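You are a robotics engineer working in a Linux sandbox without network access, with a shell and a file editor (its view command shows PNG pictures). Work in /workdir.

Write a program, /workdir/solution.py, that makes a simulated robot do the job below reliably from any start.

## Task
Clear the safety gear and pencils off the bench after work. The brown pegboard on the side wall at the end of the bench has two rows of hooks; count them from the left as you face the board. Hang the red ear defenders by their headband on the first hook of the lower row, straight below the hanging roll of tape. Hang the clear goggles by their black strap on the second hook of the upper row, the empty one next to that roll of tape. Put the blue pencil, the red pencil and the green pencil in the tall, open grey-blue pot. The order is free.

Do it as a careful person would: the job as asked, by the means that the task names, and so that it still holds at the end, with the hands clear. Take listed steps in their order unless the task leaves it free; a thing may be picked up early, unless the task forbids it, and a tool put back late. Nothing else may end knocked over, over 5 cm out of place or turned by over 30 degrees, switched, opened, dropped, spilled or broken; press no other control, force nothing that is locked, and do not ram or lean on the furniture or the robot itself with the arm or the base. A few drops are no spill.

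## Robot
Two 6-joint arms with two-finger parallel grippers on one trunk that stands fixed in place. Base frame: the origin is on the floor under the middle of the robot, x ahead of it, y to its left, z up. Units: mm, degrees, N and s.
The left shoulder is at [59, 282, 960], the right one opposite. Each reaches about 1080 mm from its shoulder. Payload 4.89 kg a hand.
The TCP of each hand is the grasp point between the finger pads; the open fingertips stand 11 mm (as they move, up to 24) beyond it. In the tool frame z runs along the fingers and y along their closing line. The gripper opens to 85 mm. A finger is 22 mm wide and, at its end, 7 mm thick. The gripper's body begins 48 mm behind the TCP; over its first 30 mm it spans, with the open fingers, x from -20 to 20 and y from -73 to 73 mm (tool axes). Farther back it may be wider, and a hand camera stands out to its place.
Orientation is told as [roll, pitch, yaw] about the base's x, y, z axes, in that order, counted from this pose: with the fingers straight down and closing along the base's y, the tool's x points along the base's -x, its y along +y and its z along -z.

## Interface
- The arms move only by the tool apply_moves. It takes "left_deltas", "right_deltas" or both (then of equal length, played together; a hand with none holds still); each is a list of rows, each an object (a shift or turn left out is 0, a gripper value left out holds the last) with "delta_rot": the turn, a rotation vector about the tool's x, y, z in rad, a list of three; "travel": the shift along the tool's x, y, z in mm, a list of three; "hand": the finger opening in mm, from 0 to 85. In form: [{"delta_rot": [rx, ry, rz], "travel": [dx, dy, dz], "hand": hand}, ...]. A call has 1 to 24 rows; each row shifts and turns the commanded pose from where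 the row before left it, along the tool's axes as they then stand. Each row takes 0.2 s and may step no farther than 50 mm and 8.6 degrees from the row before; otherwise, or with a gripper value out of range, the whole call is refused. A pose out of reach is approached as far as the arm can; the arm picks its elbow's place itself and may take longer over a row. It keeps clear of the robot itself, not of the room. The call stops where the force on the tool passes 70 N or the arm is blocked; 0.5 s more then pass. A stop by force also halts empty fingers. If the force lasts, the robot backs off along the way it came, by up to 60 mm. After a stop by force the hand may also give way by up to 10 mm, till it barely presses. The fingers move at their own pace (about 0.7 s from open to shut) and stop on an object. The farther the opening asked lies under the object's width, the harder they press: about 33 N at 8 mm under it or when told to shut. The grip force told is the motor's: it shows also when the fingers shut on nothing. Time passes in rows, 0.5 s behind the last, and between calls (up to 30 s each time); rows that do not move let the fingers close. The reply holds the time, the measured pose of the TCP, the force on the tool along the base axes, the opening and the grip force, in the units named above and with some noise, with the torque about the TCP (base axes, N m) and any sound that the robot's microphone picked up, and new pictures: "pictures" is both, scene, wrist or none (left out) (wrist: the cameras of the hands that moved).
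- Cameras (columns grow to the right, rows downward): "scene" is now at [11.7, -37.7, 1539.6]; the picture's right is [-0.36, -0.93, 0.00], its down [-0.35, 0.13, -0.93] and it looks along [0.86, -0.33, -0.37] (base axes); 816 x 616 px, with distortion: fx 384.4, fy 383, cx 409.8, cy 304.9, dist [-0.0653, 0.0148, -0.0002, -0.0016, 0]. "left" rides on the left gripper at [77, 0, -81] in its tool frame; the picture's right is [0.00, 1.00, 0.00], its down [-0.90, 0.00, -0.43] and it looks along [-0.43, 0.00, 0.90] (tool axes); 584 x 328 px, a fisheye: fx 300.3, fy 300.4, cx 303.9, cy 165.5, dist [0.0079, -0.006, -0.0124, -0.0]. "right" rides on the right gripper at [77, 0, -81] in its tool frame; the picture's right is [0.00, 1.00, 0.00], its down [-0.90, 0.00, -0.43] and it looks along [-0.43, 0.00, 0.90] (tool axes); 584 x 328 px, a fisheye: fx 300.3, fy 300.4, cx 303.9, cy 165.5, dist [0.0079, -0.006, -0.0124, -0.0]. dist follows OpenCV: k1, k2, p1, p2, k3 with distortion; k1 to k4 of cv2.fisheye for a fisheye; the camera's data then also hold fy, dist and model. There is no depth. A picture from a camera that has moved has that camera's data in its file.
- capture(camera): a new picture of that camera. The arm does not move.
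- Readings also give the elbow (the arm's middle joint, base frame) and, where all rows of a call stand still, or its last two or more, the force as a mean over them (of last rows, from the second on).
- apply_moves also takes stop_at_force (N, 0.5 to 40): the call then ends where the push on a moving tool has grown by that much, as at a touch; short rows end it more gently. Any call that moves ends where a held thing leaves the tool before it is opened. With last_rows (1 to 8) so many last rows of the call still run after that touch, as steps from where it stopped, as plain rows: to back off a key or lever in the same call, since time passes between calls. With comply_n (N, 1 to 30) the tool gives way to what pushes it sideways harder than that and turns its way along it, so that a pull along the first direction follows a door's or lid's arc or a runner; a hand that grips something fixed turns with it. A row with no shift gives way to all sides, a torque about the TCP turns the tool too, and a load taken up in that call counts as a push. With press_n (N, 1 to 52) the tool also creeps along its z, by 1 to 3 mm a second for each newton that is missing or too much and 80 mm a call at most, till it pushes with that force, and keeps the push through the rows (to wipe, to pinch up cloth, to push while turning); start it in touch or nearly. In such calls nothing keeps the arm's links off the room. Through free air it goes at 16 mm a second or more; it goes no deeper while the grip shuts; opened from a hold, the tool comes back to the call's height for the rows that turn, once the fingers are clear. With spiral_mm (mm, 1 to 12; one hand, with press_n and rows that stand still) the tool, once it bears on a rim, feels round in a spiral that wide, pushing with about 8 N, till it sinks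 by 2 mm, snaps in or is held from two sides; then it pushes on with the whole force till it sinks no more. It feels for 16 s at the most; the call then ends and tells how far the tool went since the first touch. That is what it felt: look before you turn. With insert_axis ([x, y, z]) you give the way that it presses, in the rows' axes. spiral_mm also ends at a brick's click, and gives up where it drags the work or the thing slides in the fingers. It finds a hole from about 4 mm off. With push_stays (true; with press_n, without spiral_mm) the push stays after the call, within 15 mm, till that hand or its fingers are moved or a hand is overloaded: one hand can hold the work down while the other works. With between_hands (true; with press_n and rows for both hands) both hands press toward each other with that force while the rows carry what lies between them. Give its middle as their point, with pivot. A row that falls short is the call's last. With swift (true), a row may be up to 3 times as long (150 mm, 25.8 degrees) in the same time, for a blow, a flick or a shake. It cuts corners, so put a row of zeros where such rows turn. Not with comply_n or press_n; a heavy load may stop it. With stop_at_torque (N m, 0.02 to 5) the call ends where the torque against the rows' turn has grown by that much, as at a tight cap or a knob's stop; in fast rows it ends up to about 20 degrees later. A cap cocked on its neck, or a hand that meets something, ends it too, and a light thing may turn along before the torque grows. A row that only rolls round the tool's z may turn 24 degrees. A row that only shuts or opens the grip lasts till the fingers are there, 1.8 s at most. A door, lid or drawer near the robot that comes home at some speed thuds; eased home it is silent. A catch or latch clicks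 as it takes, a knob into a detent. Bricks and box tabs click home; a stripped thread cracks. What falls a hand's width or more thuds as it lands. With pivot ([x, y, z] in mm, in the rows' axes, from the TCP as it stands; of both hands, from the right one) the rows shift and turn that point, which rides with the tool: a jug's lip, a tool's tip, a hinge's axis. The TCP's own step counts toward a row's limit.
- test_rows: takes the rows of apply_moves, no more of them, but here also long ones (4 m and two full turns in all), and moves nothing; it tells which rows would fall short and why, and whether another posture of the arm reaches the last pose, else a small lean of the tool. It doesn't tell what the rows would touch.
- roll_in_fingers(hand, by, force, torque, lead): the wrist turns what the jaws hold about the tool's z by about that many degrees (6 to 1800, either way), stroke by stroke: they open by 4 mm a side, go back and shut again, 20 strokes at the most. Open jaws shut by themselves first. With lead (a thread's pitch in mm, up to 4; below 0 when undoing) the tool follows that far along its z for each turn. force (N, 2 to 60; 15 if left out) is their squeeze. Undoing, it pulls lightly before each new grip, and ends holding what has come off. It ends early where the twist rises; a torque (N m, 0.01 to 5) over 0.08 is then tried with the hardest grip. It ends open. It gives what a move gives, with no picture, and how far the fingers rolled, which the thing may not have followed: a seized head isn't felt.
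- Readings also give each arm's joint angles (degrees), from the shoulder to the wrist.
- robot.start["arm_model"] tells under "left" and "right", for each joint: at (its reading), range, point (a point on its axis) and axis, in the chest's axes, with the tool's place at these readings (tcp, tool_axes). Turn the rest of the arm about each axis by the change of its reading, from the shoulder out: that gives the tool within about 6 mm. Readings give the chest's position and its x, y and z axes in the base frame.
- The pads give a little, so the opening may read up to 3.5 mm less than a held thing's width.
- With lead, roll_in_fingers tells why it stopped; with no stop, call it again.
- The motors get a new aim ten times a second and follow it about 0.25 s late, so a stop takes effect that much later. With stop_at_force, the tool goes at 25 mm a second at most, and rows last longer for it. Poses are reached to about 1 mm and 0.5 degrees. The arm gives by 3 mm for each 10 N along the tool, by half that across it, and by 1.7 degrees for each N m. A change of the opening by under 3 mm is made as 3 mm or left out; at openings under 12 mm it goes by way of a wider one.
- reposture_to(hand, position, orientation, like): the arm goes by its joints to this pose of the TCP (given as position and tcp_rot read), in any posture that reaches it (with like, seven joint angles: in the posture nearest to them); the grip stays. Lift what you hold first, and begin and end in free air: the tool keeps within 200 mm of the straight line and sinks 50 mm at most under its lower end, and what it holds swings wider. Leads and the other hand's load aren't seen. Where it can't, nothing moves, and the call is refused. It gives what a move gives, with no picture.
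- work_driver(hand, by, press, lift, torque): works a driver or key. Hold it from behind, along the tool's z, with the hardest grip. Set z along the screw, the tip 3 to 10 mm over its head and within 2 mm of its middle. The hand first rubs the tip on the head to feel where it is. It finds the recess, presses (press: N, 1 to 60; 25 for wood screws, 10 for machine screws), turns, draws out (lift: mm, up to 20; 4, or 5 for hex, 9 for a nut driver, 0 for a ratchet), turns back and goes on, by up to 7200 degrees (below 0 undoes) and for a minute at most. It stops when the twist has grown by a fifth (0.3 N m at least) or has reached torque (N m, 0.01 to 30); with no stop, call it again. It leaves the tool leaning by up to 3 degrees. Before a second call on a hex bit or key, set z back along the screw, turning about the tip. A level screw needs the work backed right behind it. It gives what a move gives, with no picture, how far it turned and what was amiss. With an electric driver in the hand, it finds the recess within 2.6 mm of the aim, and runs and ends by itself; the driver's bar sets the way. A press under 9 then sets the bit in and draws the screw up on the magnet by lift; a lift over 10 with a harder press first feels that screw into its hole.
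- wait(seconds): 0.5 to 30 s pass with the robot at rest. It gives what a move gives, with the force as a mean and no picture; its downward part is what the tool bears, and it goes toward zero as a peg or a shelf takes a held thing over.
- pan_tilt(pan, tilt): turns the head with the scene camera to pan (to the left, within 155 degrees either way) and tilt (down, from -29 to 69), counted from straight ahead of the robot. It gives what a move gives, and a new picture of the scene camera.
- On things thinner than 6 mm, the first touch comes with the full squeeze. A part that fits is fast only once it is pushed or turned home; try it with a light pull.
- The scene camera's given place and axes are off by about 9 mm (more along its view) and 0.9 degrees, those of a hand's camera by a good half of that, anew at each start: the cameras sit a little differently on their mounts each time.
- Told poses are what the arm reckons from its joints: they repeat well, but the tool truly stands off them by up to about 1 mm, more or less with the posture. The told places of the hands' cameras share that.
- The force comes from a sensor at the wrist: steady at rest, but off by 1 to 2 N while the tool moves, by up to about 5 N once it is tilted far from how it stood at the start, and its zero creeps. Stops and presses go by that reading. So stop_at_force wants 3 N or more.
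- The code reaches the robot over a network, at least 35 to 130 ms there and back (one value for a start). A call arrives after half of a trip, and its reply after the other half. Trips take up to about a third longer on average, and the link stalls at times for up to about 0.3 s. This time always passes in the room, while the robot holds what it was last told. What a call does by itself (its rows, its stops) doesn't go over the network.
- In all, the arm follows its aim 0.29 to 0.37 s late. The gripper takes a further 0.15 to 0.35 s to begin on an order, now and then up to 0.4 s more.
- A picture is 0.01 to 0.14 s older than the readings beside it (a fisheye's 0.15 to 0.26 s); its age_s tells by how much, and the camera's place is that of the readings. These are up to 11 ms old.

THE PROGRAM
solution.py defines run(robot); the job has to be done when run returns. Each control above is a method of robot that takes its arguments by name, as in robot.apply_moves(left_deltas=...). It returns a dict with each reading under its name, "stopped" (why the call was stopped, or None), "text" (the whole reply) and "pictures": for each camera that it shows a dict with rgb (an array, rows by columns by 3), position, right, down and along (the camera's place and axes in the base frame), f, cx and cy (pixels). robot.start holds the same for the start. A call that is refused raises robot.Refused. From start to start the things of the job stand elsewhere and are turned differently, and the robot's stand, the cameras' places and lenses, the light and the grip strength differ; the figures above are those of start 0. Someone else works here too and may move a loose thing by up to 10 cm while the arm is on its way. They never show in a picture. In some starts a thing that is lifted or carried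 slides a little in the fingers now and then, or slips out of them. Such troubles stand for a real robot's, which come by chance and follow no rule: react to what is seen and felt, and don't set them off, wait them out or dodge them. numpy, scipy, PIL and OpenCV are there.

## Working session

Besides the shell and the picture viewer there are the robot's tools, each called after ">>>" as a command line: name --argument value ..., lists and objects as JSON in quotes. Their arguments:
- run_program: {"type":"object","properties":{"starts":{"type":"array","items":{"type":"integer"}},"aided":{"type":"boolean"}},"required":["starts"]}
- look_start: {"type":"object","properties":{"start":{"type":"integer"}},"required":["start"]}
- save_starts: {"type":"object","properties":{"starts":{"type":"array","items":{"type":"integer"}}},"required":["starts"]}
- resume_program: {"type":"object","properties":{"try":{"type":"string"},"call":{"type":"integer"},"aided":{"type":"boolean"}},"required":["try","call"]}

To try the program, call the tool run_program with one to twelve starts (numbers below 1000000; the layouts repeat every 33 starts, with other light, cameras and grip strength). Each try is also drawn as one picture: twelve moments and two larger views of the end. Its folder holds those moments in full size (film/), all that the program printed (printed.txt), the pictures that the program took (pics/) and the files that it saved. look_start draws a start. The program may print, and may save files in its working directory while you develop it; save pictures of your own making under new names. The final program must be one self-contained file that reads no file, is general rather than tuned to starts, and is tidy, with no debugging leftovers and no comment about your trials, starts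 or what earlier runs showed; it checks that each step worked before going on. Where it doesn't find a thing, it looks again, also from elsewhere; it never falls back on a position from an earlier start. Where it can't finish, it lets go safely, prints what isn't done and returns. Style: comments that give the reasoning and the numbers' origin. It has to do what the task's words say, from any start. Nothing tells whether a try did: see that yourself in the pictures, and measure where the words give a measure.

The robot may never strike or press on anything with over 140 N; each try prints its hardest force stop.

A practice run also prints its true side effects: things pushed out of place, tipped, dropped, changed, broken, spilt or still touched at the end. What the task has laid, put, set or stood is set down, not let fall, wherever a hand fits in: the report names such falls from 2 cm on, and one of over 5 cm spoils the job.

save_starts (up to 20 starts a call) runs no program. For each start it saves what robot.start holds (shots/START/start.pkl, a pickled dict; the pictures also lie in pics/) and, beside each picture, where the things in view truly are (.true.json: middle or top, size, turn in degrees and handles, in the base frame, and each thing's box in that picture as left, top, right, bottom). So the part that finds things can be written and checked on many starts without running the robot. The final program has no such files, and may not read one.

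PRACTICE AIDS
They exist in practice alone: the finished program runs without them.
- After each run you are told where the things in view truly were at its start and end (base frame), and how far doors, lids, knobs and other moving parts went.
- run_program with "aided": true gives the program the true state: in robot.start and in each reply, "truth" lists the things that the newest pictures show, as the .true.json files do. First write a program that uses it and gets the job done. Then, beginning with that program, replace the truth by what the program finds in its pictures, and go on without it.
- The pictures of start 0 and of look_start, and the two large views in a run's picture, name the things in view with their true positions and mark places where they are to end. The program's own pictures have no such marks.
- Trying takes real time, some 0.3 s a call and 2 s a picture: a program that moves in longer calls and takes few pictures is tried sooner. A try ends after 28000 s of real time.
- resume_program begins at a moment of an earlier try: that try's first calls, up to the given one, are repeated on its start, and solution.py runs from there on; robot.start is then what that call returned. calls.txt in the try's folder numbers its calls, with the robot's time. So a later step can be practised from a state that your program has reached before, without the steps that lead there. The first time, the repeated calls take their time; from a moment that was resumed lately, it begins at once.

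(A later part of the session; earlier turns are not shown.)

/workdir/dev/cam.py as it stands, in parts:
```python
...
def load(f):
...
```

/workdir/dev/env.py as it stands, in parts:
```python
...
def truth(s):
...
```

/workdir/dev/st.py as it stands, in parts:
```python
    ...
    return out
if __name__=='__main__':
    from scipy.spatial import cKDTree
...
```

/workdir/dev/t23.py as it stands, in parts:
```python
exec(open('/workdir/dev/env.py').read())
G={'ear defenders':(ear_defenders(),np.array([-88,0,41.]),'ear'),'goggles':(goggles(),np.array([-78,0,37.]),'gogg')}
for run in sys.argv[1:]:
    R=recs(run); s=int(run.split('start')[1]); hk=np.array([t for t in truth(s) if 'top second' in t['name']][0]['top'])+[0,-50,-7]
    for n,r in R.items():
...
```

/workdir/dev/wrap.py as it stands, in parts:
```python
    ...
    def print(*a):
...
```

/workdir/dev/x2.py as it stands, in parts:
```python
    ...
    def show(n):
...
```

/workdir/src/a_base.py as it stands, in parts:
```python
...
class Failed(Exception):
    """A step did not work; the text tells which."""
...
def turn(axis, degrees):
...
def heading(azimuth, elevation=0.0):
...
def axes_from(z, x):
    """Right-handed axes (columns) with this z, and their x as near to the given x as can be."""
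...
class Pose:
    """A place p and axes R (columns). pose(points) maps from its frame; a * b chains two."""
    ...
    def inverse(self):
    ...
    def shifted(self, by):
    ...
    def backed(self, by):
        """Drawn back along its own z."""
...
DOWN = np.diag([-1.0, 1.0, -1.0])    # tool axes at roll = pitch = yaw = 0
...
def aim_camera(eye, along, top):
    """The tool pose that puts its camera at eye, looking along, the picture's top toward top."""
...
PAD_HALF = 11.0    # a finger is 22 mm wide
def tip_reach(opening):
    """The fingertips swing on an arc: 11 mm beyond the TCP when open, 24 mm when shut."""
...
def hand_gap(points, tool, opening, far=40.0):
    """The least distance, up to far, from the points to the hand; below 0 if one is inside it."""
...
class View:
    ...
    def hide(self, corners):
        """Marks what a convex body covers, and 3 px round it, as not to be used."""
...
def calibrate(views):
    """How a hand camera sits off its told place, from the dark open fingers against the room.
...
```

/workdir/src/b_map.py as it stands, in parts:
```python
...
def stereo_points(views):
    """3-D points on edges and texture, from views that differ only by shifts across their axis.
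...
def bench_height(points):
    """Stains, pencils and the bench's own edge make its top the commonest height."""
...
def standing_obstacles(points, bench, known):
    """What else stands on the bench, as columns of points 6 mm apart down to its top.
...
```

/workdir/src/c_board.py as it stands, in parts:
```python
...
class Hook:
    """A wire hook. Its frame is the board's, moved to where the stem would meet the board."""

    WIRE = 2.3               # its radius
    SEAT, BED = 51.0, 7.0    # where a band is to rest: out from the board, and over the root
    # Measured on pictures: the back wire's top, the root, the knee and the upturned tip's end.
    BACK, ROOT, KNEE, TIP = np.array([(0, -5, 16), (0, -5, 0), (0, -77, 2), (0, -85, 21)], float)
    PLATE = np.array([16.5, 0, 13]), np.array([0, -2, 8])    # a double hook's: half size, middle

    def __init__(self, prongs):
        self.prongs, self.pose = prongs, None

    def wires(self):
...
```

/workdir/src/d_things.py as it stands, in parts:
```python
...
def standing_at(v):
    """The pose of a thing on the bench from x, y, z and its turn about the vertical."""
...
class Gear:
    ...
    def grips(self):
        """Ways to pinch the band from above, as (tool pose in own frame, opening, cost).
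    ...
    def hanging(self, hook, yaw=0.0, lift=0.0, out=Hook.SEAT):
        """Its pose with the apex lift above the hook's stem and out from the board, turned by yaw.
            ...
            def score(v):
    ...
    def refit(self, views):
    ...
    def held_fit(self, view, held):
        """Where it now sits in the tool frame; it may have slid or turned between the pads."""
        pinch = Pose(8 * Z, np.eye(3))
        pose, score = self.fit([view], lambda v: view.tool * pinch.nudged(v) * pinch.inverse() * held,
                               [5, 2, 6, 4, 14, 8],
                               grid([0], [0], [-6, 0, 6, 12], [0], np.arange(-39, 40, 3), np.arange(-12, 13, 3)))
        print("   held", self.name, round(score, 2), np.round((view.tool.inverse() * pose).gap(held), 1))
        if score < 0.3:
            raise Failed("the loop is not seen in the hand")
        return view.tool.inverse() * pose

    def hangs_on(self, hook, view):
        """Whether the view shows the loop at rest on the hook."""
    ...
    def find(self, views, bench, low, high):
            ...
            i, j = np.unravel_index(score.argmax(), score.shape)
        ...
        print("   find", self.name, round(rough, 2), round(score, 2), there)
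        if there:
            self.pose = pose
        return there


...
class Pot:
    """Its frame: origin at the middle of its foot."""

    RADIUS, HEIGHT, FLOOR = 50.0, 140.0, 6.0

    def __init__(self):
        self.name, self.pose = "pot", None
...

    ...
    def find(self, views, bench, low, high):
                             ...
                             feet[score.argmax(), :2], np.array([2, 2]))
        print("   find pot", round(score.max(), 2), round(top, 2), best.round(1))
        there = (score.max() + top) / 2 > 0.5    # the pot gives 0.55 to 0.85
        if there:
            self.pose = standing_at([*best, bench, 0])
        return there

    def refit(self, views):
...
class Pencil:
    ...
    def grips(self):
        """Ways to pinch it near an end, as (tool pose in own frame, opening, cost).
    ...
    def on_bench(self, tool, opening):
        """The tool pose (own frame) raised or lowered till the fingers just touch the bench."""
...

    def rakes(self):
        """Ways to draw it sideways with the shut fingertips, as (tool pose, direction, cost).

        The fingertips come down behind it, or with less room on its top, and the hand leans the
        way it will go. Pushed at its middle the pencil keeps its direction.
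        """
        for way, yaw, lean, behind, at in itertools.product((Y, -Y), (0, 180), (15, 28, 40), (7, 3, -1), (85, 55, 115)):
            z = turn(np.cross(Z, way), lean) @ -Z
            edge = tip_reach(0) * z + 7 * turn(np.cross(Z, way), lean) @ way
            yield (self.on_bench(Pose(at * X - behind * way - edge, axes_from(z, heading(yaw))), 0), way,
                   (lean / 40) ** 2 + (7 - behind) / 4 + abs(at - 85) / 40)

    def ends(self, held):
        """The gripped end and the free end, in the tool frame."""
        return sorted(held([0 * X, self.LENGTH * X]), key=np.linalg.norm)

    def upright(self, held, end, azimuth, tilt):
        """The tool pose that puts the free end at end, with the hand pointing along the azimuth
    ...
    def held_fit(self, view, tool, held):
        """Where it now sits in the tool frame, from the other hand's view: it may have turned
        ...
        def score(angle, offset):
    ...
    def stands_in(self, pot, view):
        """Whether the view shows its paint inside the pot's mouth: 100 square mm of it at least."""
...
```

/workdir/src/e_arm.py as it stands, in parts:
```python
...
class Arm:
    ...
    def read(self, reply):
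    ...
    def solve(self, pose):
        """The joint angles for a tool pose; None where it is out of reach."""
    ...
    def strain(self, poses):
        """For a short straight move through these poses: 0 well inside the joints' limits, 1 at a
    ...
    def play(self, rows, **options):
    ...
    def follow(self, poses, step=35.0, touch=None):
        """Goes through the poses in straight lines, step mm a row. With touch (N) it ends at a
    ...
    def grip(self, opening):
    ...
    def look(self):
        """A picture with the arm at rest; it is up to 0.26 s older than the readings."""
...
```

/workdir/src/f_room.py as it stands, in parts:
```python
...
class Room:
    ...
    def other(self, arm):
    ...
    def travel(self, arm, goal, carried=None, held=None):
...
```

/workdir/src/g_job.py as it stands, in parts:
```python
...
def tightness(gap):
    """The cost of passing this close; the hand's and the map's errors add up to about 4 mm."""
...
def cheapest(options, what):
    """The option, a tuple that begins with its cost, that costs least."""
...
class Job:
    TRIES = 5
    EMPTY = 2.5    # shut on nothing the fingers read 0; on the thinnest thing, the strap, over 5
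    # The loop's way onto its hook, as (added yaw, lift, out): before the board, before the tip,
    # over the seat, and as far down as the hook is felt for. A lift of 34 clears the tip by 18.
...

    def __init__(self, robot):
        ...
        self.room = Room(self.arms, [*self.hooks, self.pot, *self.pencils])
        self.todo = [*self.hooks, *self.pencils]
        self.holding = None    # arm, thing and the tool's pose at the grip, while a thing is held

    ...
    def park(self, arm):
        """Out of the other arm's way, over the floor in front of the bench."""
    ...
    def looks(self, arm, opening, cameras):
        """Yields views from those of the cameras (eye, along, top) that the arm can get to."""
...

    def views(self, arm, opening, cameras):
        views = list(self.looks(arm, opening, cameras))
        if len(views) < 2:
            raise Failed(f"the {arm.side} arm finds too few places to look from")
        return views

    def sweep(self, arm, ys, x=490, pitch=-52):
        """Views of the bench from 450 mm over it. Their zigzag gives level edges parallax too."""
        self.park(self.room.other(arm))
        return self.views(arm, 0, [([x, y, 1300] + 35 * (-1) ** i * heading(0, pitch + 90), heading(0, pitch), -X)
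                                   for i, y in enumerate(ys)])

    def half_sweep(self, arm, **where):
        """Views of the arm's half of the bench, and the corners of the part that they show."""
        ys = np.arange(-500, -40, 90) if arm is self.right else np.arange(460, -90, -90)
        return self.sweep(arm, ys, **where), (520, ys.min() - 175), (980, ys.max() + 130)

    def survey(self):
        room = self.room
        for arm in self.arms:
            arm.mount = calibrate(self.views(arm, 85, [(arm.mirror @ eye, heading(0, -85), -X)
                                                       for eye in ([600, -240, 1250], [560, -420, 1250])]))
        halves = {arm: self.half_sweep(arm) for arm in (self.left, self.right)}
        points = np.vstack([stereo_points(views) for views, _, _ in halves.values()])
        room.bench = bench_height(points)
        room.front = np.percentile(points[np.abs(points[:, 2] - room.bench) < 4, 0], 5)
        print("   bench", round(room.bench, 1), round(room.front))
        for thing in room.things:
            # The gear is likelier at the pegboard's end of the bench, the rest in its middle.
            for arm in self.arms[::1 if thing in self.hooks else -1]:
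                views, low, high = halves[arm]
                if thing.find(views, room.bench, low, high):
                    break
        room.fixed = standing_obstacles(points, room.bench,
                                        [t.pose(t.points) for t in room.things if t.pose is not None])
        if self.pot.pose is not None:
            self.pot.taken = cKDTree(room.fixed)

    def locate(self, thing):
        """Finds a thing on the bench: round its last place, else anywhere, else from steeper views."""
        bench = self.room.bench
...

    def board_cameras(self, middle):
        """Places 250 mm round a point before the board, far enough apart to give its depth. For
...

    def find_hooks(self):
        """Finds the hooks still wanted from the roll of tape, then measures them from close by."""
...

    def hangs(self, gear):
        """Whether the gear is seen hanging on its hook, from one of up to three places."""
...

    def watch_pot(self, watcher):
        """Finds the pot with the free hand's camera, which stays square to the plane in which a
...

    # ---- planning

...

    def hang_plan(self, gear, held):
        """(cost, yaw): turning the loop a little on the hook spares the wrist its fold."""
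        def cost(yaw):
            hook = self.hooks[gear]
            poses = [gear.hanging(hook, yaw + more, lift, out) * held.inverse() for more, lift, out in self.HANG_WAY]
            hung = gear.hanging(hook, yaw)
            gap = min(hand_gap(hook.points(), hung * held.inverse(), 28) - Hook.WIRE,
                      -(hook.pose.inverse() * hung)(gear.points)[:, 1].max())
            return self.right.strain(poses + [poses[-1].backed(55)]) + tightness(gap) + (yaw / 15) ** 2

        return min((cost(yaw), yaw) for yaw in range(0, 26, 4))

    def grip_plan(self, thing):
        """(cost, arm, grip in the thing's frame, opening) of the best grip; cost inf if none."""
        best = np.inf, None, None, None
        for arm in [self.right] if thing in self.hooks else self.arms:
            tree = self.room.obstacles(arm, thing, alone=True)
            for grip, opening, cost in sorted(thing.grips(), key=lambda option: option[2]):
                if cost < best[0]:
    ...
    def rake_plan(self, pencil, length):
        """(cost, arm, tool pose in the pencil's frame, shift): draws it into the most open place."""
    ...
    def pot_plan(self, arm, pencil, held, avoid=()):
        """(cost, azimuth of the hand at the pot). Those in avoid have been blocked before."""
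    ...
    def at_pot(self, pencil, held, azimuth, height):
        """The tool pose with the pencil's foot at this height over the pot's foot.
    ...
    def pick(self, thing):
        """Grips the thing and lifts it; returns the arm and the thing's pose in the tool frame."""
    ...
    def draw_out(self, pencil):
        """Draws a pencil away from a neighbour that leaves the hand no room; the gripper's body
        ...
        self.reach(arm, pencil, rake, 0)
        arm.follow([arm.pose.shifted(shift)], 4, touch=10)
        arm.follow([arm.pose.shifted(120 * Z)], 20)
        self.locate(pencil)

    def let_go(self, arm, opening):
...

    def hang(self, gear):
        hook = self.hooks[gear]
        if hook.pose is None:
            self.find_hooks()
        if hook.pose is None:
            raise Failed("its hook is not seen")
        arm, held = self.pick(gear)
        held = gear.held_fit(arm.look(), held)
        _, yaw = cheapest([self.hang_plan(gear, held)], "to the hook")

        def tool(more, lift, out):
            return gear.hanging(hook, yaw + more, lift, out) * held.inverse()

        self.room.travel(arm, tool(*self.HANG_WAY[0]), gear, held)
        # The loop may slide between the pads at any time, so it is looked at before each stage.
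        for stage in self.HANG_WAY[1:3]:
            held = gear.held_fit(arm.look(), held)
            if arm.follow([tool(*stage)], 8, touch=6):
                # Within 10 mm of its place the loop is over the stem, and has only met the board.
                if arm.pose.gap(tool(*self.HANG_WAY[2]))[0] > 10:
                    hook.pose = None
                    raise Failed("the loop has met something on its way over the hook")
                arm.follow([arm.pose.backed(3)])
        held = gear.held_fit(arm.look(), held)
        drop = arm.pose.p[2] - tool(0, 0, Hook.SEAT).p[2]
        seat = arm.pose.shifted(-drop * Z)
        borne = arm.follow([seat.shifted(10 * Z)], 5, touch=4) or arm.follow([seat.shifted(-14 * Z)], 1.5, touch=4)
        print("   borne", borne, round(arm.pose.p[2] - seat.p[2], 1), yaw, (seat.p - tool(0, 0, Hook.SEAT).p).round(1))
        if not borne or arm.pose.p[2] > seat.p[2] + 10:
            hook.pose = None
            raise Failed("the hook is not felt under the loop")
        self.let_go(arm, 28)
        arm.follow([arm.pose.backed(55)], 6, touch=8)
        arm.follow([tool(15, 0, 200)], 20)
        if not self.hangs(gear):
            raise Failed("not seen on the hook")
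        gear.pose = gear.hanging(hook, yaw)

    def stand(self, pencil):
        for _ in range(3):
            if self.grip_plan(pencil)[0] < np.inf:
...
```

```bash
cd /workdir && cp -r src dev/src_v1 && python - <<'EOF'
import re
def sub(path,old,new,count=1):
    s=open(path).read(); assert s.count(old)>=1,(path,old[:60]); assert count!=1 or s.count(old)==1,(path,old[:60]); open(path,'w').write(s.replace(old,new))
def between(path,a,b,new):
    s=open(path).read(); i=s.index(a); j=s.index(b,i) if b else len(s); open(path,'w').write(s[:i]+new+s[j:])
sub('src/c_board.py','SEAT, BED = 51.0, 7.0 ','SEAT, BED = 45.0, 7.0 ')
between('src/d_things.py','    def rakes(self):','    def ends(self, held):','''    def rakes(self):
        """Ways to draw it sideways with the shut fingertips, as (tool pose, direction, cost).

        Their leading edge comes down behind it, or with less room on its shoulder, and the hand
        leans the way it will go. The pads' flat sides push best. The fingers' backs need 6 mm less
        room, but they are bevelled, and leaning farther they would ride over it.
        """
        styles = [(0, lean, PAD_HALF, lean / 40) for lean in (12, 22, 32)] + [(r, 28, 7, 2) for r in (-90, 90)]
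        for way, (roll, lean, half, cost), behind, at in itertools.product(
                (Y, -Y), styles, (8, 4, 0), (85, 50, 120, 15, 150)):
            tip = turn(np.cross(Z, way), lean)
            R = tip @ axes_from(-Z, turn(Z, roll) @ way)
            edge = tip @ (half * way - tip_reach(0) * Z)
            yield (self.on_bench(Pose(at * X - behind * way - edge, R), 0), way,
                   cost + (8 - behind) / 4 + abs(at - 85) / 60)

''')
between('src/d_things.py','        print("   find pot"','        if there:\n            self.pose = standing_at([*best','''        print("   find pot", round(score.max(), 2), round(top, 2), best.round(1))
        # The pot gives 0.45 to 0.9, the machines up to 0.45. A best match that lies just where the
        # pot was is the pot, even if a hand hides part of it.
        stayed = self.pose is not None and np.linalg.norm(best - self.pose.p[:2]) < self.SLACK
        there = (score.max() + top) / 2 > (0.3 if stayed else 0.5)
''')
sub('src/d_things.py','''    RADIUS, HEIGHT, FLOOR = 50.0, 140.0, 6.0
''','''    RADIUS, HEIGHT, FLOOR = 50.0, 140.0, 6.0
    SLACK = 14.0    # views from different sides put it up to 8 mm apart; more than this is a move
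''')
sub('src/d_things.py','''        if score < 0.3:
            raise Failed("the loop is not seen in the hand")''','''        if score < 0.35:
            raise Failed("the loop is not seen in the hand")''')
J='src/g_job.py'
sub(J,"        self.todo = [*self.hooks, *self.pencils]\n","        self.todo = [*self.hooks, *self.pencils]\n")
between(J,'    def views(self, arm, opening, cameras):','    def board_cameras','''    def views(self, arm, opening, cameras):
        views = list(self.looks(arm, opening, cameras))
        if len(views) < 2:
            raise Failed(f"the {arm.side} arm finds too few places to look from")
        return views

    def nearer_arm(self, place):
        """The arm on that side of the bench, with the other one parked."""
        arm = self.right if place[1] < -60 else self.left
        self.park(self.room.other(arm))
        return arm

    def sweep(self, ys, x=490, pitch=-52):
        """Views of the bench from 450 mm over it, and the corners of the part that they show.
        Their zigzag gives level edges parallax too."""
        views = self.views(self.nearer_arm([x, np.mean(ys)]), 0, [
            ([x, y, 1300] + 35 * (-1) ** i * heading(0, pitch + 90), heading(0, pitch), -X) for i, y in enumerate(ys)])
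        return views, (520, min(ys) - 175), (980, max(ys) + 130)

    def find(self, thing, views, low, high):
        """Searches the views for a thing. Pencils seen in or over the pot do not lie on the bench."""
        if thing in self.pencils and self.pot.pose is not None:
            for view in views:
                view.hide(self.pot.pose(self.pot.points * [1.2, 1.2, 1.25]))
        return thing.find(views, self.room.bench, low, high)

    def find_nearby(self, thing):
        """Searches round the thing's last place; it may have been moved by 100 mm."""
        if thing.pose is None:
            return False
        middle = thing.pose(thing.points.mean(0))
        views, _, _ = self.sweep(middle[1] + np.array([-120, -40, 40, 120]))
        return self.find(thing, views, middle[:2] - 230, middle[:2] + 230)

    def find_anywhere(self, thing):
        """Searches the whole bench, then once more from steeper views that see behind things."""
        thing.pose = None
        return any(self.find(thing, *self.sweep(ys, *where)) for where in ((), (620, -72)) for ys in self.HALVES)

    def survey(self):
        room = self.room
        for arm in self.arms:
            arm.mount = calibrate(self.views(arm, 85, [(arm.mirror @ eye, heading(0, -85), -X)
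                                                       for eye in ([600, -240, 1250], [560, -420, 1250])]))
        halves = [self.sweep(ys) for ys in self.HALVES]
        points = np.vstack([stereo_points(views) for views, _, _ in halves])
        room.bench = bench_height(points)
        room.front = np.percentile(points[np.abs(points[:, 2] - room.bench) < 4, 0], 5)
        print("   bench", round(room.bench, 1), round(room.front))
        for thing in room.things:
            # The gear is likelier at the pegboard's end of the bench, the rest in its middle.
            if not any(self.find(thing, *half) for half in halves[::-1 if thing in self.hooks else 1]):
                self.find_anywhere(thing)
        room.fixed = standing_obstacles(points, room.bench,
                                        [t.pose(t.points) for t in room.things if t.pose is not None])
        if self.pot.pose is not None:
            self.pot.taken = cKDTree(room.fixed)

''')
sub(J,"    TRIES = 5\n","    TRIES = 5\n    HALVES = np.arange(460, -90, -90), np.arange(-500, -40, 90)    # camera places along the bench\n")
between(J,'    def hangs(self, gear):','    # ---- planning','''    def watch_pot(self, watcher, azimuth):
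        """A view in which the free hand's camera has found the pot. It looks square to the plane
        in which the other hand, pointing along the azimuth, brings a pencil."""
        foot, side = self.pot.pose.p, -watcher.mirror[1, 1]
        eyes = [foot + distance * heading(azimuth + side * off) + 330 * Z
                for off in (85, 100, 70, 115) for distance in (340, 400)]
        for view in itertools.islice(self.looks(watcher, 85, [(e, foot + 200 * Z - e, -Z) for e in eyes]), 3):
            if self.pot.refit([view]):
                return view
        self.pot.pose = None
        raise Failed("the pot is not seen")

    def in_place(self, things):
        """Those of the things that are seen on their hooks or in the pot, in up to three views."""
        seen = []
        for gear, hook in self.hooks.items():
            if gear in things and hook.pose is not None:
                self.park(self.left)
                views = self.looks(self.right, 85, self.board_cameras(hook.pose([0, -100, -40])))
                if any(gear.hangs_on(hook, view) for view in itertools.islice(views, 3)):
                    gear.pose = gear.hanging(hook)
                    seen.append(gear)
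        pencils = [p for p in self.pencils if p in things]
        if pencils and self.pot.pose is not None:
            rim = self.pot.pose(Pot.HEIGHT * Z)
            eyes = [rim - 260 * heading(a, -e) for e in (50, 38) for a in (0, -25, 25)]
            for view in itertools.islice(self.looks(self.nearer_arm(rim), 85, [(e, rim - e, -X) for e in eyes]), 3):
                if self.pot.refit([view]):
                    for pencil in [p for p in pencils if p not in seen and p.stands_in(self.pot, view)]:
                        pencil.pose = None
                        seen.append(pencil)
                if all(p in seen for p in pencils):
                    break
        return seen

''')
between(J,'    def hang_plan(self, gear, held):','    def grip_plan','''    def hang_plan(self, gear, held):
        """(cost, yaw): turning the loop a little on the hook spares the wrist its fold."""
        hook = self.hooks[gear]
        others = np.vstack([hook.points()] + [g.pose(g.points) for g in self.hooks if g not in self.todo])

        def cost(yaw):
            poses = [gear.hanging(hook, yaw + more, lift, out) * held.inverse() for more, lift, out in self.HANG_WAY]
            hung = gear.hanging(hook, yaw)
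            gap = min(*(hand_gap(others, pose, 28) - Hook.WIRE for pose in (poses[2], hung * held.inverse())),
                      6 - (hook.pose.inverse() * hung)(gear.points)[:, 1].max())
            return self.right.strain(poses + [poses[-1].backed(55)]) + tightness(gap) + (yaw / 15) ** 2

        return min((cost(yaw), yaw) for yaw in range(0, 26, 4))

''')
sub(J,'''        best = np.inf, None, None, None
''','''        best = np.inf, None, None, None
        if thing.pose is None or thing in self.hooks and self.hooks[thing].pose is None:
            return best
''')
sub(J,'''        arm.follow([arm.pose.shifted(shift)], 4, touch=10)
        arm.follow([arm.pose.shifted(120 * Z)], 20)
        self.locate(pencil)
''','''        arm.follow([arm.pose.shifted(shift - 1.5 * Z)], 4, touch=12)    # sinking keeps it in touch
        arm.follow([arm.pose.shifted(120 * Z)], 20)
        if not self.find_nearby(pencil):
            raise Failed(f"the {pencil.name} is lost from view")
''')
between(J,'    def hang(self, gear):',None,'''    def hang(self, gear):
        hook = self.hooks[gear]
        if hook.pose is None:
            self.find_hooks()
        if hook.pose is None:
            raise Failed("its hook is not seen")
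        arm, held = self.pick(gear)
        width = arm.opening

        def hold():
            """The loop may slide between the pads at any time; if it swings far, it prises them apart."""
            view = arm.look()
            if abs(arm.opening - width) > 3:
                raise Failed("the loop has swung round in the fingers")
            return gear.held_fit(view, held)

        def tool(more, lift, out):
            return gear.hanging(hook, yaw + more, lift, out) * held.inverse()

        held = hold()
        _, yaw = cheapest([self.hang_plan(gear, held)], "to the hook")
        self.room.travel(arm, tool(*self.HANG_WAY[0]), gear, held)
        for stage in self.HANG_WAY[1:3]:
            held = hold()
            if arm.follow([tool(*stage)], 8, touch=6):
                # Within 15 mm of its place the loop is over the stem, and has only met the board.
                if arm.pose.gap(tool(*self.HANG_WAY[2]))[0] > 15:
                    hook.pose = None
                    raise Failed("the loop has met something on its way over the hook")
                arm.follow([arm.pose.backed(3)])
        for _ in range(2):
            held, over = hold(), arm.pose
            seat = over.shifted((tool(0, 0, Hook.SEAT).p - over.p) * Z)
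            borne = (arm.follow([seat.shifted(10 * Z)], 5, touch=4)
                     or arm.follow([seat.shifted(-14 * Z)], 1.5, touch=4))
            print("   borne", borne, round(arm.pose.p[2] - seat.p[2], 1), yaw, (seat.p - tool(0, 0, Hook.SEAT).p).round(1))
            if borne and arm.pose.p[2] < seat.p[2] + 10:
                break
            # Borne too high it sits on the hook's tip, not borne it is before the hook: go farther in.
            arm.follow([over], 8, touch=6)
            arm.follow([over.shifted(10 * hook.pose.R[:, 1])], 3, touch=6)
        else:
            hook.pose = None
            raise Failed("the hook is not felt under the loop")
        self.let_go(arm, 28)
        arm.follow([arm.pose.backed(55)], 6, touch=8)
        arm.follow([tool(15, 0, 200)], 20, touch=8)

    def stand(self, pencil):
        if self.pot.pose is None and not self.find_anywhere(self.pot):
            raise Failed("the pot cannot be found")
        for _ in range(3):
            if self.grip_plan(pencil)[0] == np.inf:
                self.draw_out(pencil)
        arm, held = self.pick(pencil)
        watcher, blocked = self.room.other(arm), []
        for _ in range(4):
            _, azimuth = self.pot_plan(arm, pencil, held, blocked)
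            self.room.travel(arm, self.at_pot(pencil, held, azimuth, 200), pencil, held)
            place = self.pot.pose
            view = self.watch_pot(watcher, azimuth)
            if self.pot.pose.gap(place)[0] > Pot.SLACK:
                continue
            held, place = pencil.held_fit(view, arm.pose, held), self.pot.pose
            arm.follow([self.at_pot(pencil, held, azimuth, 180)], 15)
            over = arm.pose
            felt = (arm.follow([self.at_pot(pencil, held, azimuth, 30)], 8, touch=4)
                    or arm.follow([self.at_pot(pencil, held, azimuth, -10)], 2, touch=3))
            foot = arm.pose(pencil.ends(held)[1]) - place.p
            print("   felt", felt, foot.round(1), azimuth)
            if not felt or foot[2] > Pot.FLOOR + 15:
                blocked.append(azimuth)
            # The bench feels like the pot's floor, so the pot must still be seen in its place.
            elif self.pot.refit([watcher.look()]) and self.pot.pose.gap(place)[0] < Pot.SLACK:
                break
            arm.follow([over], 15)
        else:
            raise Failed("the pencil does not reach the pot's floor")
        self.let_go(arm, 20)
        arm.follow([arm.pose.shifted(50 * Z - 40 * heading(azimuth))], 12, touch=6)

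    def back_off(self, arm):
        """Leaves the bench upward, and the pegboard by drawing back, a held loop lifted off first."""
        board, loaded = self.room.board, self.holding and self.holding[0] is arm
        if board is not None and board.inverse()(arm.pose.p)[1] > -150:
            if loaded:
                arm.follow([arm.pose.shifted(25 * Z)], 8, touch=8)
            arm.follow([Pose(arm.pose.p - 130 * board.R[:, 1], turn(Z, 15) @ arm.pose.R)], 10, touch=8)
        elif arm.pose.p[2] < self.room.bench + 100 and not loaded:
            if self.EMPTY < arm.opening < 16:
                arm.grip(20)
            arm.follow([arm.pose.backed(40), arm.pose.backed(40).shifted(90 * Z)], 15)
        elif self.pot.pose is not None and np.linalg.norm(arm.pose.p - self.pot.pose(Pot.HEIGHT * Z)) < 110:
            arm.follow([arm.pose.shifted(170 * Z)], 15)

    def recover(self):
        """Lays a held thing back where it was taken from, and gets both hands into free air."""
        for arm in self.arms:
            arm.play([{}] * 3)    # fingers that have lost their load need a moment to shut
            self.back_off(arm)
        if self.holding and self.holding[0].opening > self.EMPTY:
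            arm, thing, tool = self.holding
            if np.linalg.norm((arm.pose.p - tool.p)[:2]) > 10:
                self.park(self.room.other(arm))
                self.room.travel(arm, tool.shifted(90 * Z), thing, tool.inverse() * thing.pose)
            arm.follow([tool.shifted(-8 * Z)], 4, touch=6)
            self.let_go(arm, 26)
            self.back_off(arm)
        self.holding = None

    # ---- the whole job

    def clear_away(self, thing, known):
        """Puts a thing in its place and sees it there. known: it lies where it was last found."""
        for _ in range(self.TRIES):
            try:
                if not known and not self.find_nearby(thing):
                    if self.in_place([thing]):
                        return True
                    if not self.find_anywhere(thing):
                        print(f"{thing.name}: not found")
                        return False
                (self.hang if thing in self.hooks else self.stand)(thing)
                if self.in_place([thing]):
                    return True
                print(f"{thing.name}: not seen in its place")
            except Failed as failure:
                print(f"{thing.name}: {failure}")
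                self.recover()
            known = False
        return False

    def work(self):
        self.survey()
        self.find_hooks()
        goods = list(self.todo)
        for first_round in (True, False):
            waiting = list(self.todo)
            while waiting:
                # The one with the most room first, as taking it makes room for its neighbours. The
                # bulky gear has a head start, and the lower hook one over the upper.
                waiting.sort(key=lambda t: self.grip_plan(t)[0] + 2.5 * min(goods.index(t), 2))
                thing = waiting.pop(0)
                if self.clear_away(thing, first_round and thing.pose is not None):
                    self.todo.remove(thing)
            # A later placing may have disturbed an earlier one.
            seen = self.in_place(goods)
            self.todo = [thing for thing in goods if thing not in seen]
            if not self.todo:
                break
        for arm in self.arms:
            self.park(arm)


def run(robot):
    job = Job(robot)
    try:
        job.work()
    except (Failed, robot.Refused) as failure:
        print("Stopped:", failure)
    print("Not done: " + ", ".join(thing.name for thing in job.todo) if job.todo else "All done.")
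''')
EOF
cat > dev/plan.py <<'EOF'
exec(open('/workdir/dev/env.py').read())
class FR:
    def __init__(s,st): s.start=st
B=np.column_stack([-X,-Y,Z])
def shift(s):
    h=[t for t in truth(s) if 'top second' in t['name']][0]['top']; return np.array([h[0],h[1],0.])
def setup(s):
    st=pickle.load(open(f'/workdir/shots/{s}/start.pkl','rb')); J=Job(FR(st)); T=truth(s); get=lambda n:[t for t in T if n in t['name']]
    hk=np.array(get('top second')[0]['top'])+[0,-50,-7]
    J.room.bench=850; J.room.board=Pose(hk,B)
    for g,n,ap,h in zip(J.hooks,('ear','gogg'),(88,78),(hk+[177.8,0,-203.2],hk)):
        t=get(n)[0]; g.pose=standing_at([*t['centre'][:2],850,t['yaw']+90])*Pose([ap,0,0],np.eye(3)); J.hooks[g].pose=Pose(h,B)
    J.pot.pose=standing_at([*get('pot')[0]['centre'][:2],850,0])
    for p,t in zip(J.pencils,get('pencil')): p.pose=standing_at([*t['centre'][:2],853.6,t['yaw']])*Pose([-87.5,0,0],np.eye(3))
    own=sorted(glob.glob(f'/workdir/runs/*_start{s}/fixed.npy'))
    J.room.fixed=np.load(own[-1]).astype(float) if own else pickle.load(open('/workdir/dev/obst10.pkl','rb'))-shift(10)+shift(s)
    return J
def put(arm,pose): arm.pose=pose; arm.joints=arm.solve(pose)
if __name__=='__main__':
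  for s in map(int,sys.argv[1:]) if sys.argv[1:] else range(33):
    J=setup(s); t0=time.time(); out=f'{s:2d}'; J.room.front=shift(s)[0]+80
    for a in J.arms: put(a,Pose(a.mirror@[380,-430,1250],DOWN)); a.opening=8
    goods=list(J.todo); W=list(goods)
    while W:
        W.sort(key=lambda t:J.grip_plan(t)[0]+2.5*min(goods.index(t),2)); p=W.pop(0)
        c,a,G,o=J.grip_plan(p)
        if p in J.hooks:
            g=p
            if G is None: out+=f' | {g.name} NONE'; continue
            hc,yaw=J.hang_plan(g,G.inverse()); out+=f' | {g.name[:3]} {c:.1f} w{yaw} y{G.p[1]:.0f}'
            try:
                w=J.room.way(J.right,(g.pose*G).backed(140)); put(J.right,(g.pose*G).shifted(90*Z))
                m,l,ou=J.HANG_WAY[0]; w2=J.room.way(J.right,g.hanging(J.hooks[g],yaw+m,l,ou)*G,g,G.inverse())
            except Failed as e: out+=' !!'+str(e)
            g.pose=g.hanging(J.hooks[g]); put(J.right,Pose([380,-430,1250],DOWN)); J.todo.remove(g); continue
        if G is None:
            try: c,a,G,sh=J.rake_plan(p,60); out+=f' | RAKE {c:.1f} {G.p.round()} l{np.degrees(np.arccos(-G.R[2,2])):.0f} {sh[:2].round()}'; p.pose=p.pose.shifted(sh); c,a,G,o=J.grip_plan(p)
            except Failed: pass
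        if G is None: out+=' | pencil NONE'; continue
        try: pc,az=J.pot_plan(a,p,G.inverse())
        except Failed as e: pc,az=np.inf,0
        out+=f' | {a.side[0]} {c:.1f} x{G.p[0]:.0f} az{az:.0f}'; p.pose=None; J.todo.remove(p)
        put(a,J.at_pot(p,G.inverse(),az,200)); w=J.room.other(a); foot=J.pot.pose.p; k=0
        for off in (85,100,70,115):
            for d in (340,400):
                e=foot+d*heading(az-w.mirror[1,1]*off)+330*Z
                try: J.room.way(w,aim_camera(e,foot+200*Z-e,-Z)); k+=1
                except Failed: pass
                if k>=2: break
            if k>=2: break
        if k<2: out+=f' WATCH{k}'
        put(a,Pose(a.mirror@[380,-430,1250],DOWN))
    rim=J.pot.pose(140*Z); a=J.right if rim[1]<-60 else J.left
    out+=' top '+''.join('1' if a.solve(aim_camera(e,rim-e,-X)) is not None else '0' for e in [rim-260*heading(z,-e) for e in (50,38) for z in (0,-25,25)])
    print(out,f'{time.time()-t0:.0f}s',flush=True)
EOF
(python dev/plan.py $(seq 0 16) > /tmp/p1.txt 2>&1 & python dev/plan.py $(seq 17 32) > /tmp/p2.txt 2>&1; wait); cat /tmp/p1.txt /tmp/p2.txt
```

```text
 0 | gog 1.2 w4 y-64 | ear 4.4 w20 y-49 | l 0.6 x13 az-50 | l 0.7 x13 az-50 | l 1.5 x148 az-50 top 110111 5s
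 1 | gog 1.0 w0 y-64 | ear 4.3 w20 y-49 | l 0.5 x13 az-50 | r 1.0 x13 az50 | r 1.8 x148 az50 top 111111 5s
 2 | gog 1.0 w0 y-64 | ear 4.4 w20 y-49 | l 0.6 x13 az-50 | l 0.8 x13 az-50 | r 2.3 x148 az50 top 110111 5s
 3 | gog 1.0 w0 y-64 | ear 4.4 w20 y-49 | l 0.8 x13 az-50 | l 0.9 x13 az-50 | l 1.1 x13 az-50 top 110111 5s
 4 | ear 4.2 w20 y-46 | gog 1.8 w8 y63 | r 1.0 x13 az50 | l 1.0 x13 az-50 | l 1.8 x13 az-35 top 110111 5s
 5 | gog 0.6 w4 y-64 | ear 4.2 w20 y-49 | l 0.5 x13 az-50 | r 1.0 x13 az50 | l 1.3 x148 az-50 top 110111 4s
 6 | gog 0.7 w4 y-64 | ear 4.4 w20 y-49 | l 1.5 x148 az-50 | l 1.5 x148 az-50 | l 4.0 x149 az-50 top 110111 6s
 7 | gog 0.6 w0 y-64 | ear 4.4 w20 y-49 | l 0.6 x13 az-50 | r 1.0 x13 az50 | l 1.6 x148 az-50 top 110111 4s
 8 | gog 0.6 w4 y-64 | ear 4.4 w20 y-49 | l 0.6 x13 az-50 | l 0.9 x13 az-50 | r 1.0 x13 az50 top 110111 4s
 9 | gog 0.9 w0 y-55 | ear 4.2 w20 y-49 | l 0.4 x13 az-50 | l 0.7 x13 az-50 | l 1.9 x148 az-50 top 110111 6s
10 | gog 1.3 w4 y-73 | ear 4.4 w20 y-49 | l 0.6 x13 az-50 | l 0.8 x13 az-50 | l 1.5 x148 az-50 top 110111 5s
11 | gog 0.8 w0 y-64 | ear 4.2 w20 y-49 | l 1.7 x148 az-50 | l 0.8 x13 az-50 | l 2.0 x148 az-50 top 110110 4s
12 | gog 1.7 w8 y63 | ear 4.4 w20 y-49 | l 0.6 x13 az-50 | r 0.9 x13 az50 | l 1.6 x148 az-50 top 111111 5s
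13 | gog 0.8 w0 y-64 | ear 4.2 w20 y-49 | r 0.9 x13 az50 | l 0.8 x13 az-50 | l 0.7 x13 az-50 top 110111 4s
14 | gog 1.0 w0 y-64 | ear 4.2 w20 y-49 | r 1.0 x13 az50 | l 1.9 x148 az-50 | RAKE 3.1 [50. -9. 23.] l22 [-57.  18.] | l 2.1 x13 az-50 top 111111 11s
15 | gog 0.8 w0 y-64 | ear 4.2 w20 y-49 | l 0.6 x13 az-50 | r 0.9 x13 az50 | r 3.1 x149 az50 top 110110 4s
16 | gog 0.6 w0 y-64 | ear 4.3 w20 y-49 | l 0.1 x13 az-50 | r 1.0 x13 az50 | RAKE 1.2 [ 85. -14.  22.] l12 [  0. -60.] | l 1.8 x148 az-50 top 111111 8s
17 | gog 1.0 w0 y-64 | ear 4.4 w20 y-49 | l 0.6 x13 az-50 | l 0.8 x13 az-50 | l 1.4 x148 az-50 top 110111 5s
18 | gog 0.6 w4 y-64 | ear 4.4 w20 y-49 | l 0.4 x13 az-50 | l 1.4 x148 az-50 | pencil NONE top 111111 5s
19 | gog 0.6 w4 y-64 | ear 4.4 w20 y-49 | l 0.5 x13 az-50 | l 1.2 x13 az-50 | l 1.4 x148 az-50 top 110111 5s
20 | gog 0.6 w0 y-64 | ear 4.4 w20 y-49 | r 1.0 x13 az50 | l 1.4 x148 az-50 | RAKE 7.4 [150.   5.  21.] l28 [-60.  -6.] | l 1.3 x148 az-50 top 110111 10s
21 | gog 0.7 w0 y-64 | ear 4.1 w20 y-49 | l 1.3 x148 az-50 | l 1.4 x148 az-50 | l 1.7 x148 az-50 top 111111 5s
22 | gog 1.0 w0 y-64 | ear 4.4 w20 y-49 | l 0.4 x13 az-50 | r 1.0 x13 az50 | l 1.8 x148 az-50 top 111111 5s
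23 | gog 0.9 w0 y-64 | ear 4.4 w20 y-49 | l 1.0 x13 az-50 | l 1.6 x148 az-50 | l 3.9 x12 az-50 top 110111 6s
24 | gog 0.8 w0 y-64 | ear 4.4 w20 y-49 | l 0.6 x13 az-50 | r 1.8 x148 az50 | l 3.3 x28 az-50 top 111111 6s
25 | gog 0.9 w4 y-64 | ear 4.4 w20 y-49 | r 0.7 x13 az50 | l 0.7 x13 az-50 | r 1.0 x13 az50 top 110111 4s
26 | gog 1.0 w0 y-64 | ear 4.3 w20 y-49 | l 0.7 x13 az-50 | l 0.8 x13 az-50 | l 1.6 x148 az-50 top 110111 4s
27 | gog 1.2 w4 y-55 | ear 4.4 w20 y-49 | l 1.7 x148 az-50 | r 4.0 x12 az50 | pencil NONE top 110111 9s
28 | gog 1.0 w0 y-64 | ear 4.4 w20 y-49 | l 0.5 x13 az-50 | r 1.0 x13 az50 | l 3.6 x28 az-35 top 111111 6s
29 | ear 4.1 w20 y-46 | l 0.6 x13 az-50 | l 0.5 x13 az-50 | gog 4.7 w20 y73 | r 2.5 x148 az50 top 110111 6s
30 | gog 0.6 w0 y-64 | ear 4.1 w20 y-49 | l 0.8 x13 az-50 | l 1.7 x148 az-50 | pencil NONE top 111111 10s
31 | gog 1.0 w0 y-64 | ear 4.2 w20 y-49 | l 0.7 x13 az-50 | l 0.9 x13 az-50 | l 1.3 x148 az-50 top 110111 6s
32 | gog 1.0 w0 y-64 | ear 4.4 w20 y-49 | l 0.4 x13 az-50 | r 0.9 x13 az50 | l 1.6 x148 az-50 top 111111 4s
```

```bash
cd /workdir && cat > dev/t24.py <<'EOF'
__name__='x'
exec(open('/workdir/dev/plan.py').read())
J=setup(0)
for gear in J.hooks:
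  hook=J.hooks[gear]; seen=set()
  for G,o,c in gear.grips():
    if o!=30 or abs(c%0.3-0.0576)>0.01 and abs(c%0.3-0.2304)>.01: continue
    held=G.inverse(); row=[]
    for yaw in (0,8,12,20):
        poses=[gear.hanging(hook,yaw+m,l,ou)*held.inverse() for m,l,ou in J.HANG_WAY]; hung=gear.hanging(hook,yaw)
        row.append('%d: s%.1f up%.0f/%.0f seat%.0f b%.0f'%(yaw,J.right.strain(poses+[poses[-1].backed(55)]),hand_gap(hook.points(),poses[2],10)-2.3,hand_gap(hook.points(),poses[2],28)-2.3,hand_gap(hook.points(),hung*G,28)-2.3,-(hook.pose.inverse()*hung)(gear.points)[:,1].max()))
    if 'inf' not in row[-1]: print(gear.name[:3],G.p.round(),G.R[:,2].round(1),' | '.join(row))
EOF
python dev/t24.py
```

```text
ear [-24. -46.  29.] [-0.   0.1 -1. ] 0: sinf up-0/-6 seat15 b17 | 8: s0.9 up5/-3 seat14 b12 | 12: s0.3 up8/-0 seat14 b10 | 20: s0.0 up13/5 seat12 b6
ear [-22. -45.  30.] [-0.2  0.  -1. ] 0: sinf up-3/-9 seat10 b17 | 8: sinf up2/-5 seat13 b12 | 12: sinf up5/-3 seat14 b10 | 20: s0.1 up10/2 seat15 b6
ear [-31. -49.  30.] [-0.   0.1 -1. ] 0: sinf up2/-5 seat20 b17 | 8: sinf up8/-1 seat19 b12 | 12: s0.5 up10/2 seat19 b10 | 20: s0.0 up13/5 seat18 b6
ear [-30. -49.  30.] [-0.2  0.  -1. ] 0: sinf up-0/-7 seat15 b17 | 8: sinf up5/-3 seat17 b12 | 12: sinf up8/-0 seat17 b10 | 20: s0.4 up13/5 seat19 b6
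ear [-40. -52.  32.] [-0.  0. -1.] 0: sinf up5/-3 seat24 b17 | 8: sinf up10/1 seat25 b12 | 12: s0.7 up11/3 seat25 b10 | 20: s0.4 up14/6 seat23 b6
ear [-22.  45.  30.] [-0.2  0.  -1. ] 0: sinf up-3/-9 seat10 b17 | 8: sinf up-7/-10 seat8 b12 | 12: sinf up-9/-10 seat7 b10 | 20: s0.5 up-10/-9 seat5 b6
ear [-20.  44.  31.] [-0.5  0.2 -0.8] 0: s0.7 up-4/-13 seat-3 b17 | 8: s0.0 up-8/-14 seat-4 b12 | 12: s0.0 up-11/-13 seat-5 b10 | 20: s0.0 up-10/-9 seat-2 b6
ear [-30.  49.  30.] [-0.2  0.  -1. ] 0: sinf up-0/-7 seat15 b17 | 8: sinf up-5/-10 seat13 b12 | 12: sinf up-6/-10 seat13 b10 | 20: s0.5 up-9/-9 seat11 b6
ear [-28.  48.  30.] [-0.6  0.2 -0.8] 0: sinf up-1/-10 seat0 b17 | 8: s0.2 up-6/-15 seat-1 b12 | 12: s0.0 up-9/-16 seat-1 b10 | 20: s0.0 up-13/-11 seat-1 b6
ear [-39.  52.  31.] [-0.2  0.  -1. ] 0: sinf up3/-5 seat19 b17 | 8: sinf up-2/-9 seat18 b12 | 12: sinf up-4/-9 seat18 b10 | 20: s0.6 up-7/-7 seat17 b6
ear [-37.  51.  30.] [-0.6  0.1 -0.8] 0: sinf up2/-7 seat3 b17 | 8: sinf up-3/-12 seat3 b12 | 12: s0.2 up-6/-14 seat3 b10 | 20: s0.0 up-11/-14 seat4 b6
gog [-23. -64.  29.] [ 0.1  0.2 -1. ] 0: s0.4 up31/27 seat38 b23 | 8: s0.0 up35/31 seat38 b17 | 12: s0.0 up37/32 seat38 b12 | 20: s0.0 up38/34 seat38 b2
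gog [-22. -63.  27.] [-0.  0. -1.] 0: sinf up28/22 seat38 b23 | 8: s0.7 up31/26 seat38 b17 | 12: s0.1 up33/27 seat38 b12 | 20: s0.0 up35/30 seat38 b2
gog [-15. -55.  29.] [ 0.1  0.2 -1. ] 0: s0.4 up25/21 seat33 b23 | 8: s0.0 up29/25 seat32 b17 | 12: s0.0 up31/27 seat31 b12 | 20: s0.0 up34/28 seat30 b2
gog [-15. -54.  27.] [-0.  0. -1.] 0: sinf up21/17 seat34 b23 | 8: s0.8 up25/21 seat34 b17 | 12: s0.2 up27/22 seat33 b12 | 20: s0.0 up29/25 seat31 b2
gog [-33. -73.  29.] [ 0.2  0.1 -1. ] 0: s0.5 up37/31 seat38 b23 | 8: s0.0 up38/35 seat38 b17 | 12: s0.0 up38/37 seat38 b12 | 20: s0.0 up38/38 seat38 b2
gog [-32. -72.  28.] [-0.  0. -1.] 0: sinf up32/28 seat38 b23 | 8: s0.6 up34/31 seat38 b17 | 12: s0.1 up35/33 seat38 b12 | 20: s0.0 up38/35 seat38 b2
gog [-30. -71.  29.] [-0.3 -0.2 -0.9] 0: sinf up14/14 seat25 b23 | 8: sinf up16/16 seat27 b17 | 12: sinf up17/17 seat29 b12 | 20: s0.4 up19/19 seat32 b2
gog [-22.  63.  27.] [-0.  0. -1.] 0: sinf up28/22 seat38 b23 | 8: sinf up23/18 seat38 b17 | 12: sinf up21/16 seat37 b12 | 20: s0.2 up17/12 seat34 b2
gog [-20.  62.  29.] [-0.3  0.3 -0.9] 0: s0.2 up14/12 seat23 b23 | 8: s0.0 up12/8 seat25 b17 | 12: s0.0 up10/6 seat25 b12 | 20: s0.0 up6/2 seat23 b2
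gog [-15.  54.  27.] [-0.  0. -1.] 0: sinf up21/17 seat34 b23 | 8: sinf up17/13 seat31 b17 | 12: sinf up14/11 seat29 b12 | 20: s0.1 up10/7 seat25 b2
gog [-13.  52.  29.] [-0.2  0.3 -0.9] 0: s0.0 up10/6 seat22 b23 | 8: s0.0 up5/2 seat19 b17 | 12: s0.0 up3/0 seat17 b12 | 20: s0.0 up-1/-3 seat14 b2
gog [-33.  73.  29.] [ 0.2 -0.1 -1. ] 0: sinf up37/31 seat38 b23 | 8: sinf up33/27 seat38 b17 | 12: sinf up31/25 seat38 b12 | 20: s0.8 up26/21 seat38 b2
gog [-32.  72.  28.] [-0.  0. -1.] 0: sinf up32/28 seat38 b23 | 8: sinf up30/23 seat38 b17 | 12: sinf up28/21 seat38 b12 | 20: s0.2 up23/17 seat38 b2
gog [-30.  71.  29.] [-0.3  0.2 -0.9] 0: sinf up14/14 seat25 b23 | 8: s0.0 up14/14 seat24 b17 | 12: s0.0 up14/13 seat24 b12 | 20: s0.0 up14/9 seat26 b2
```

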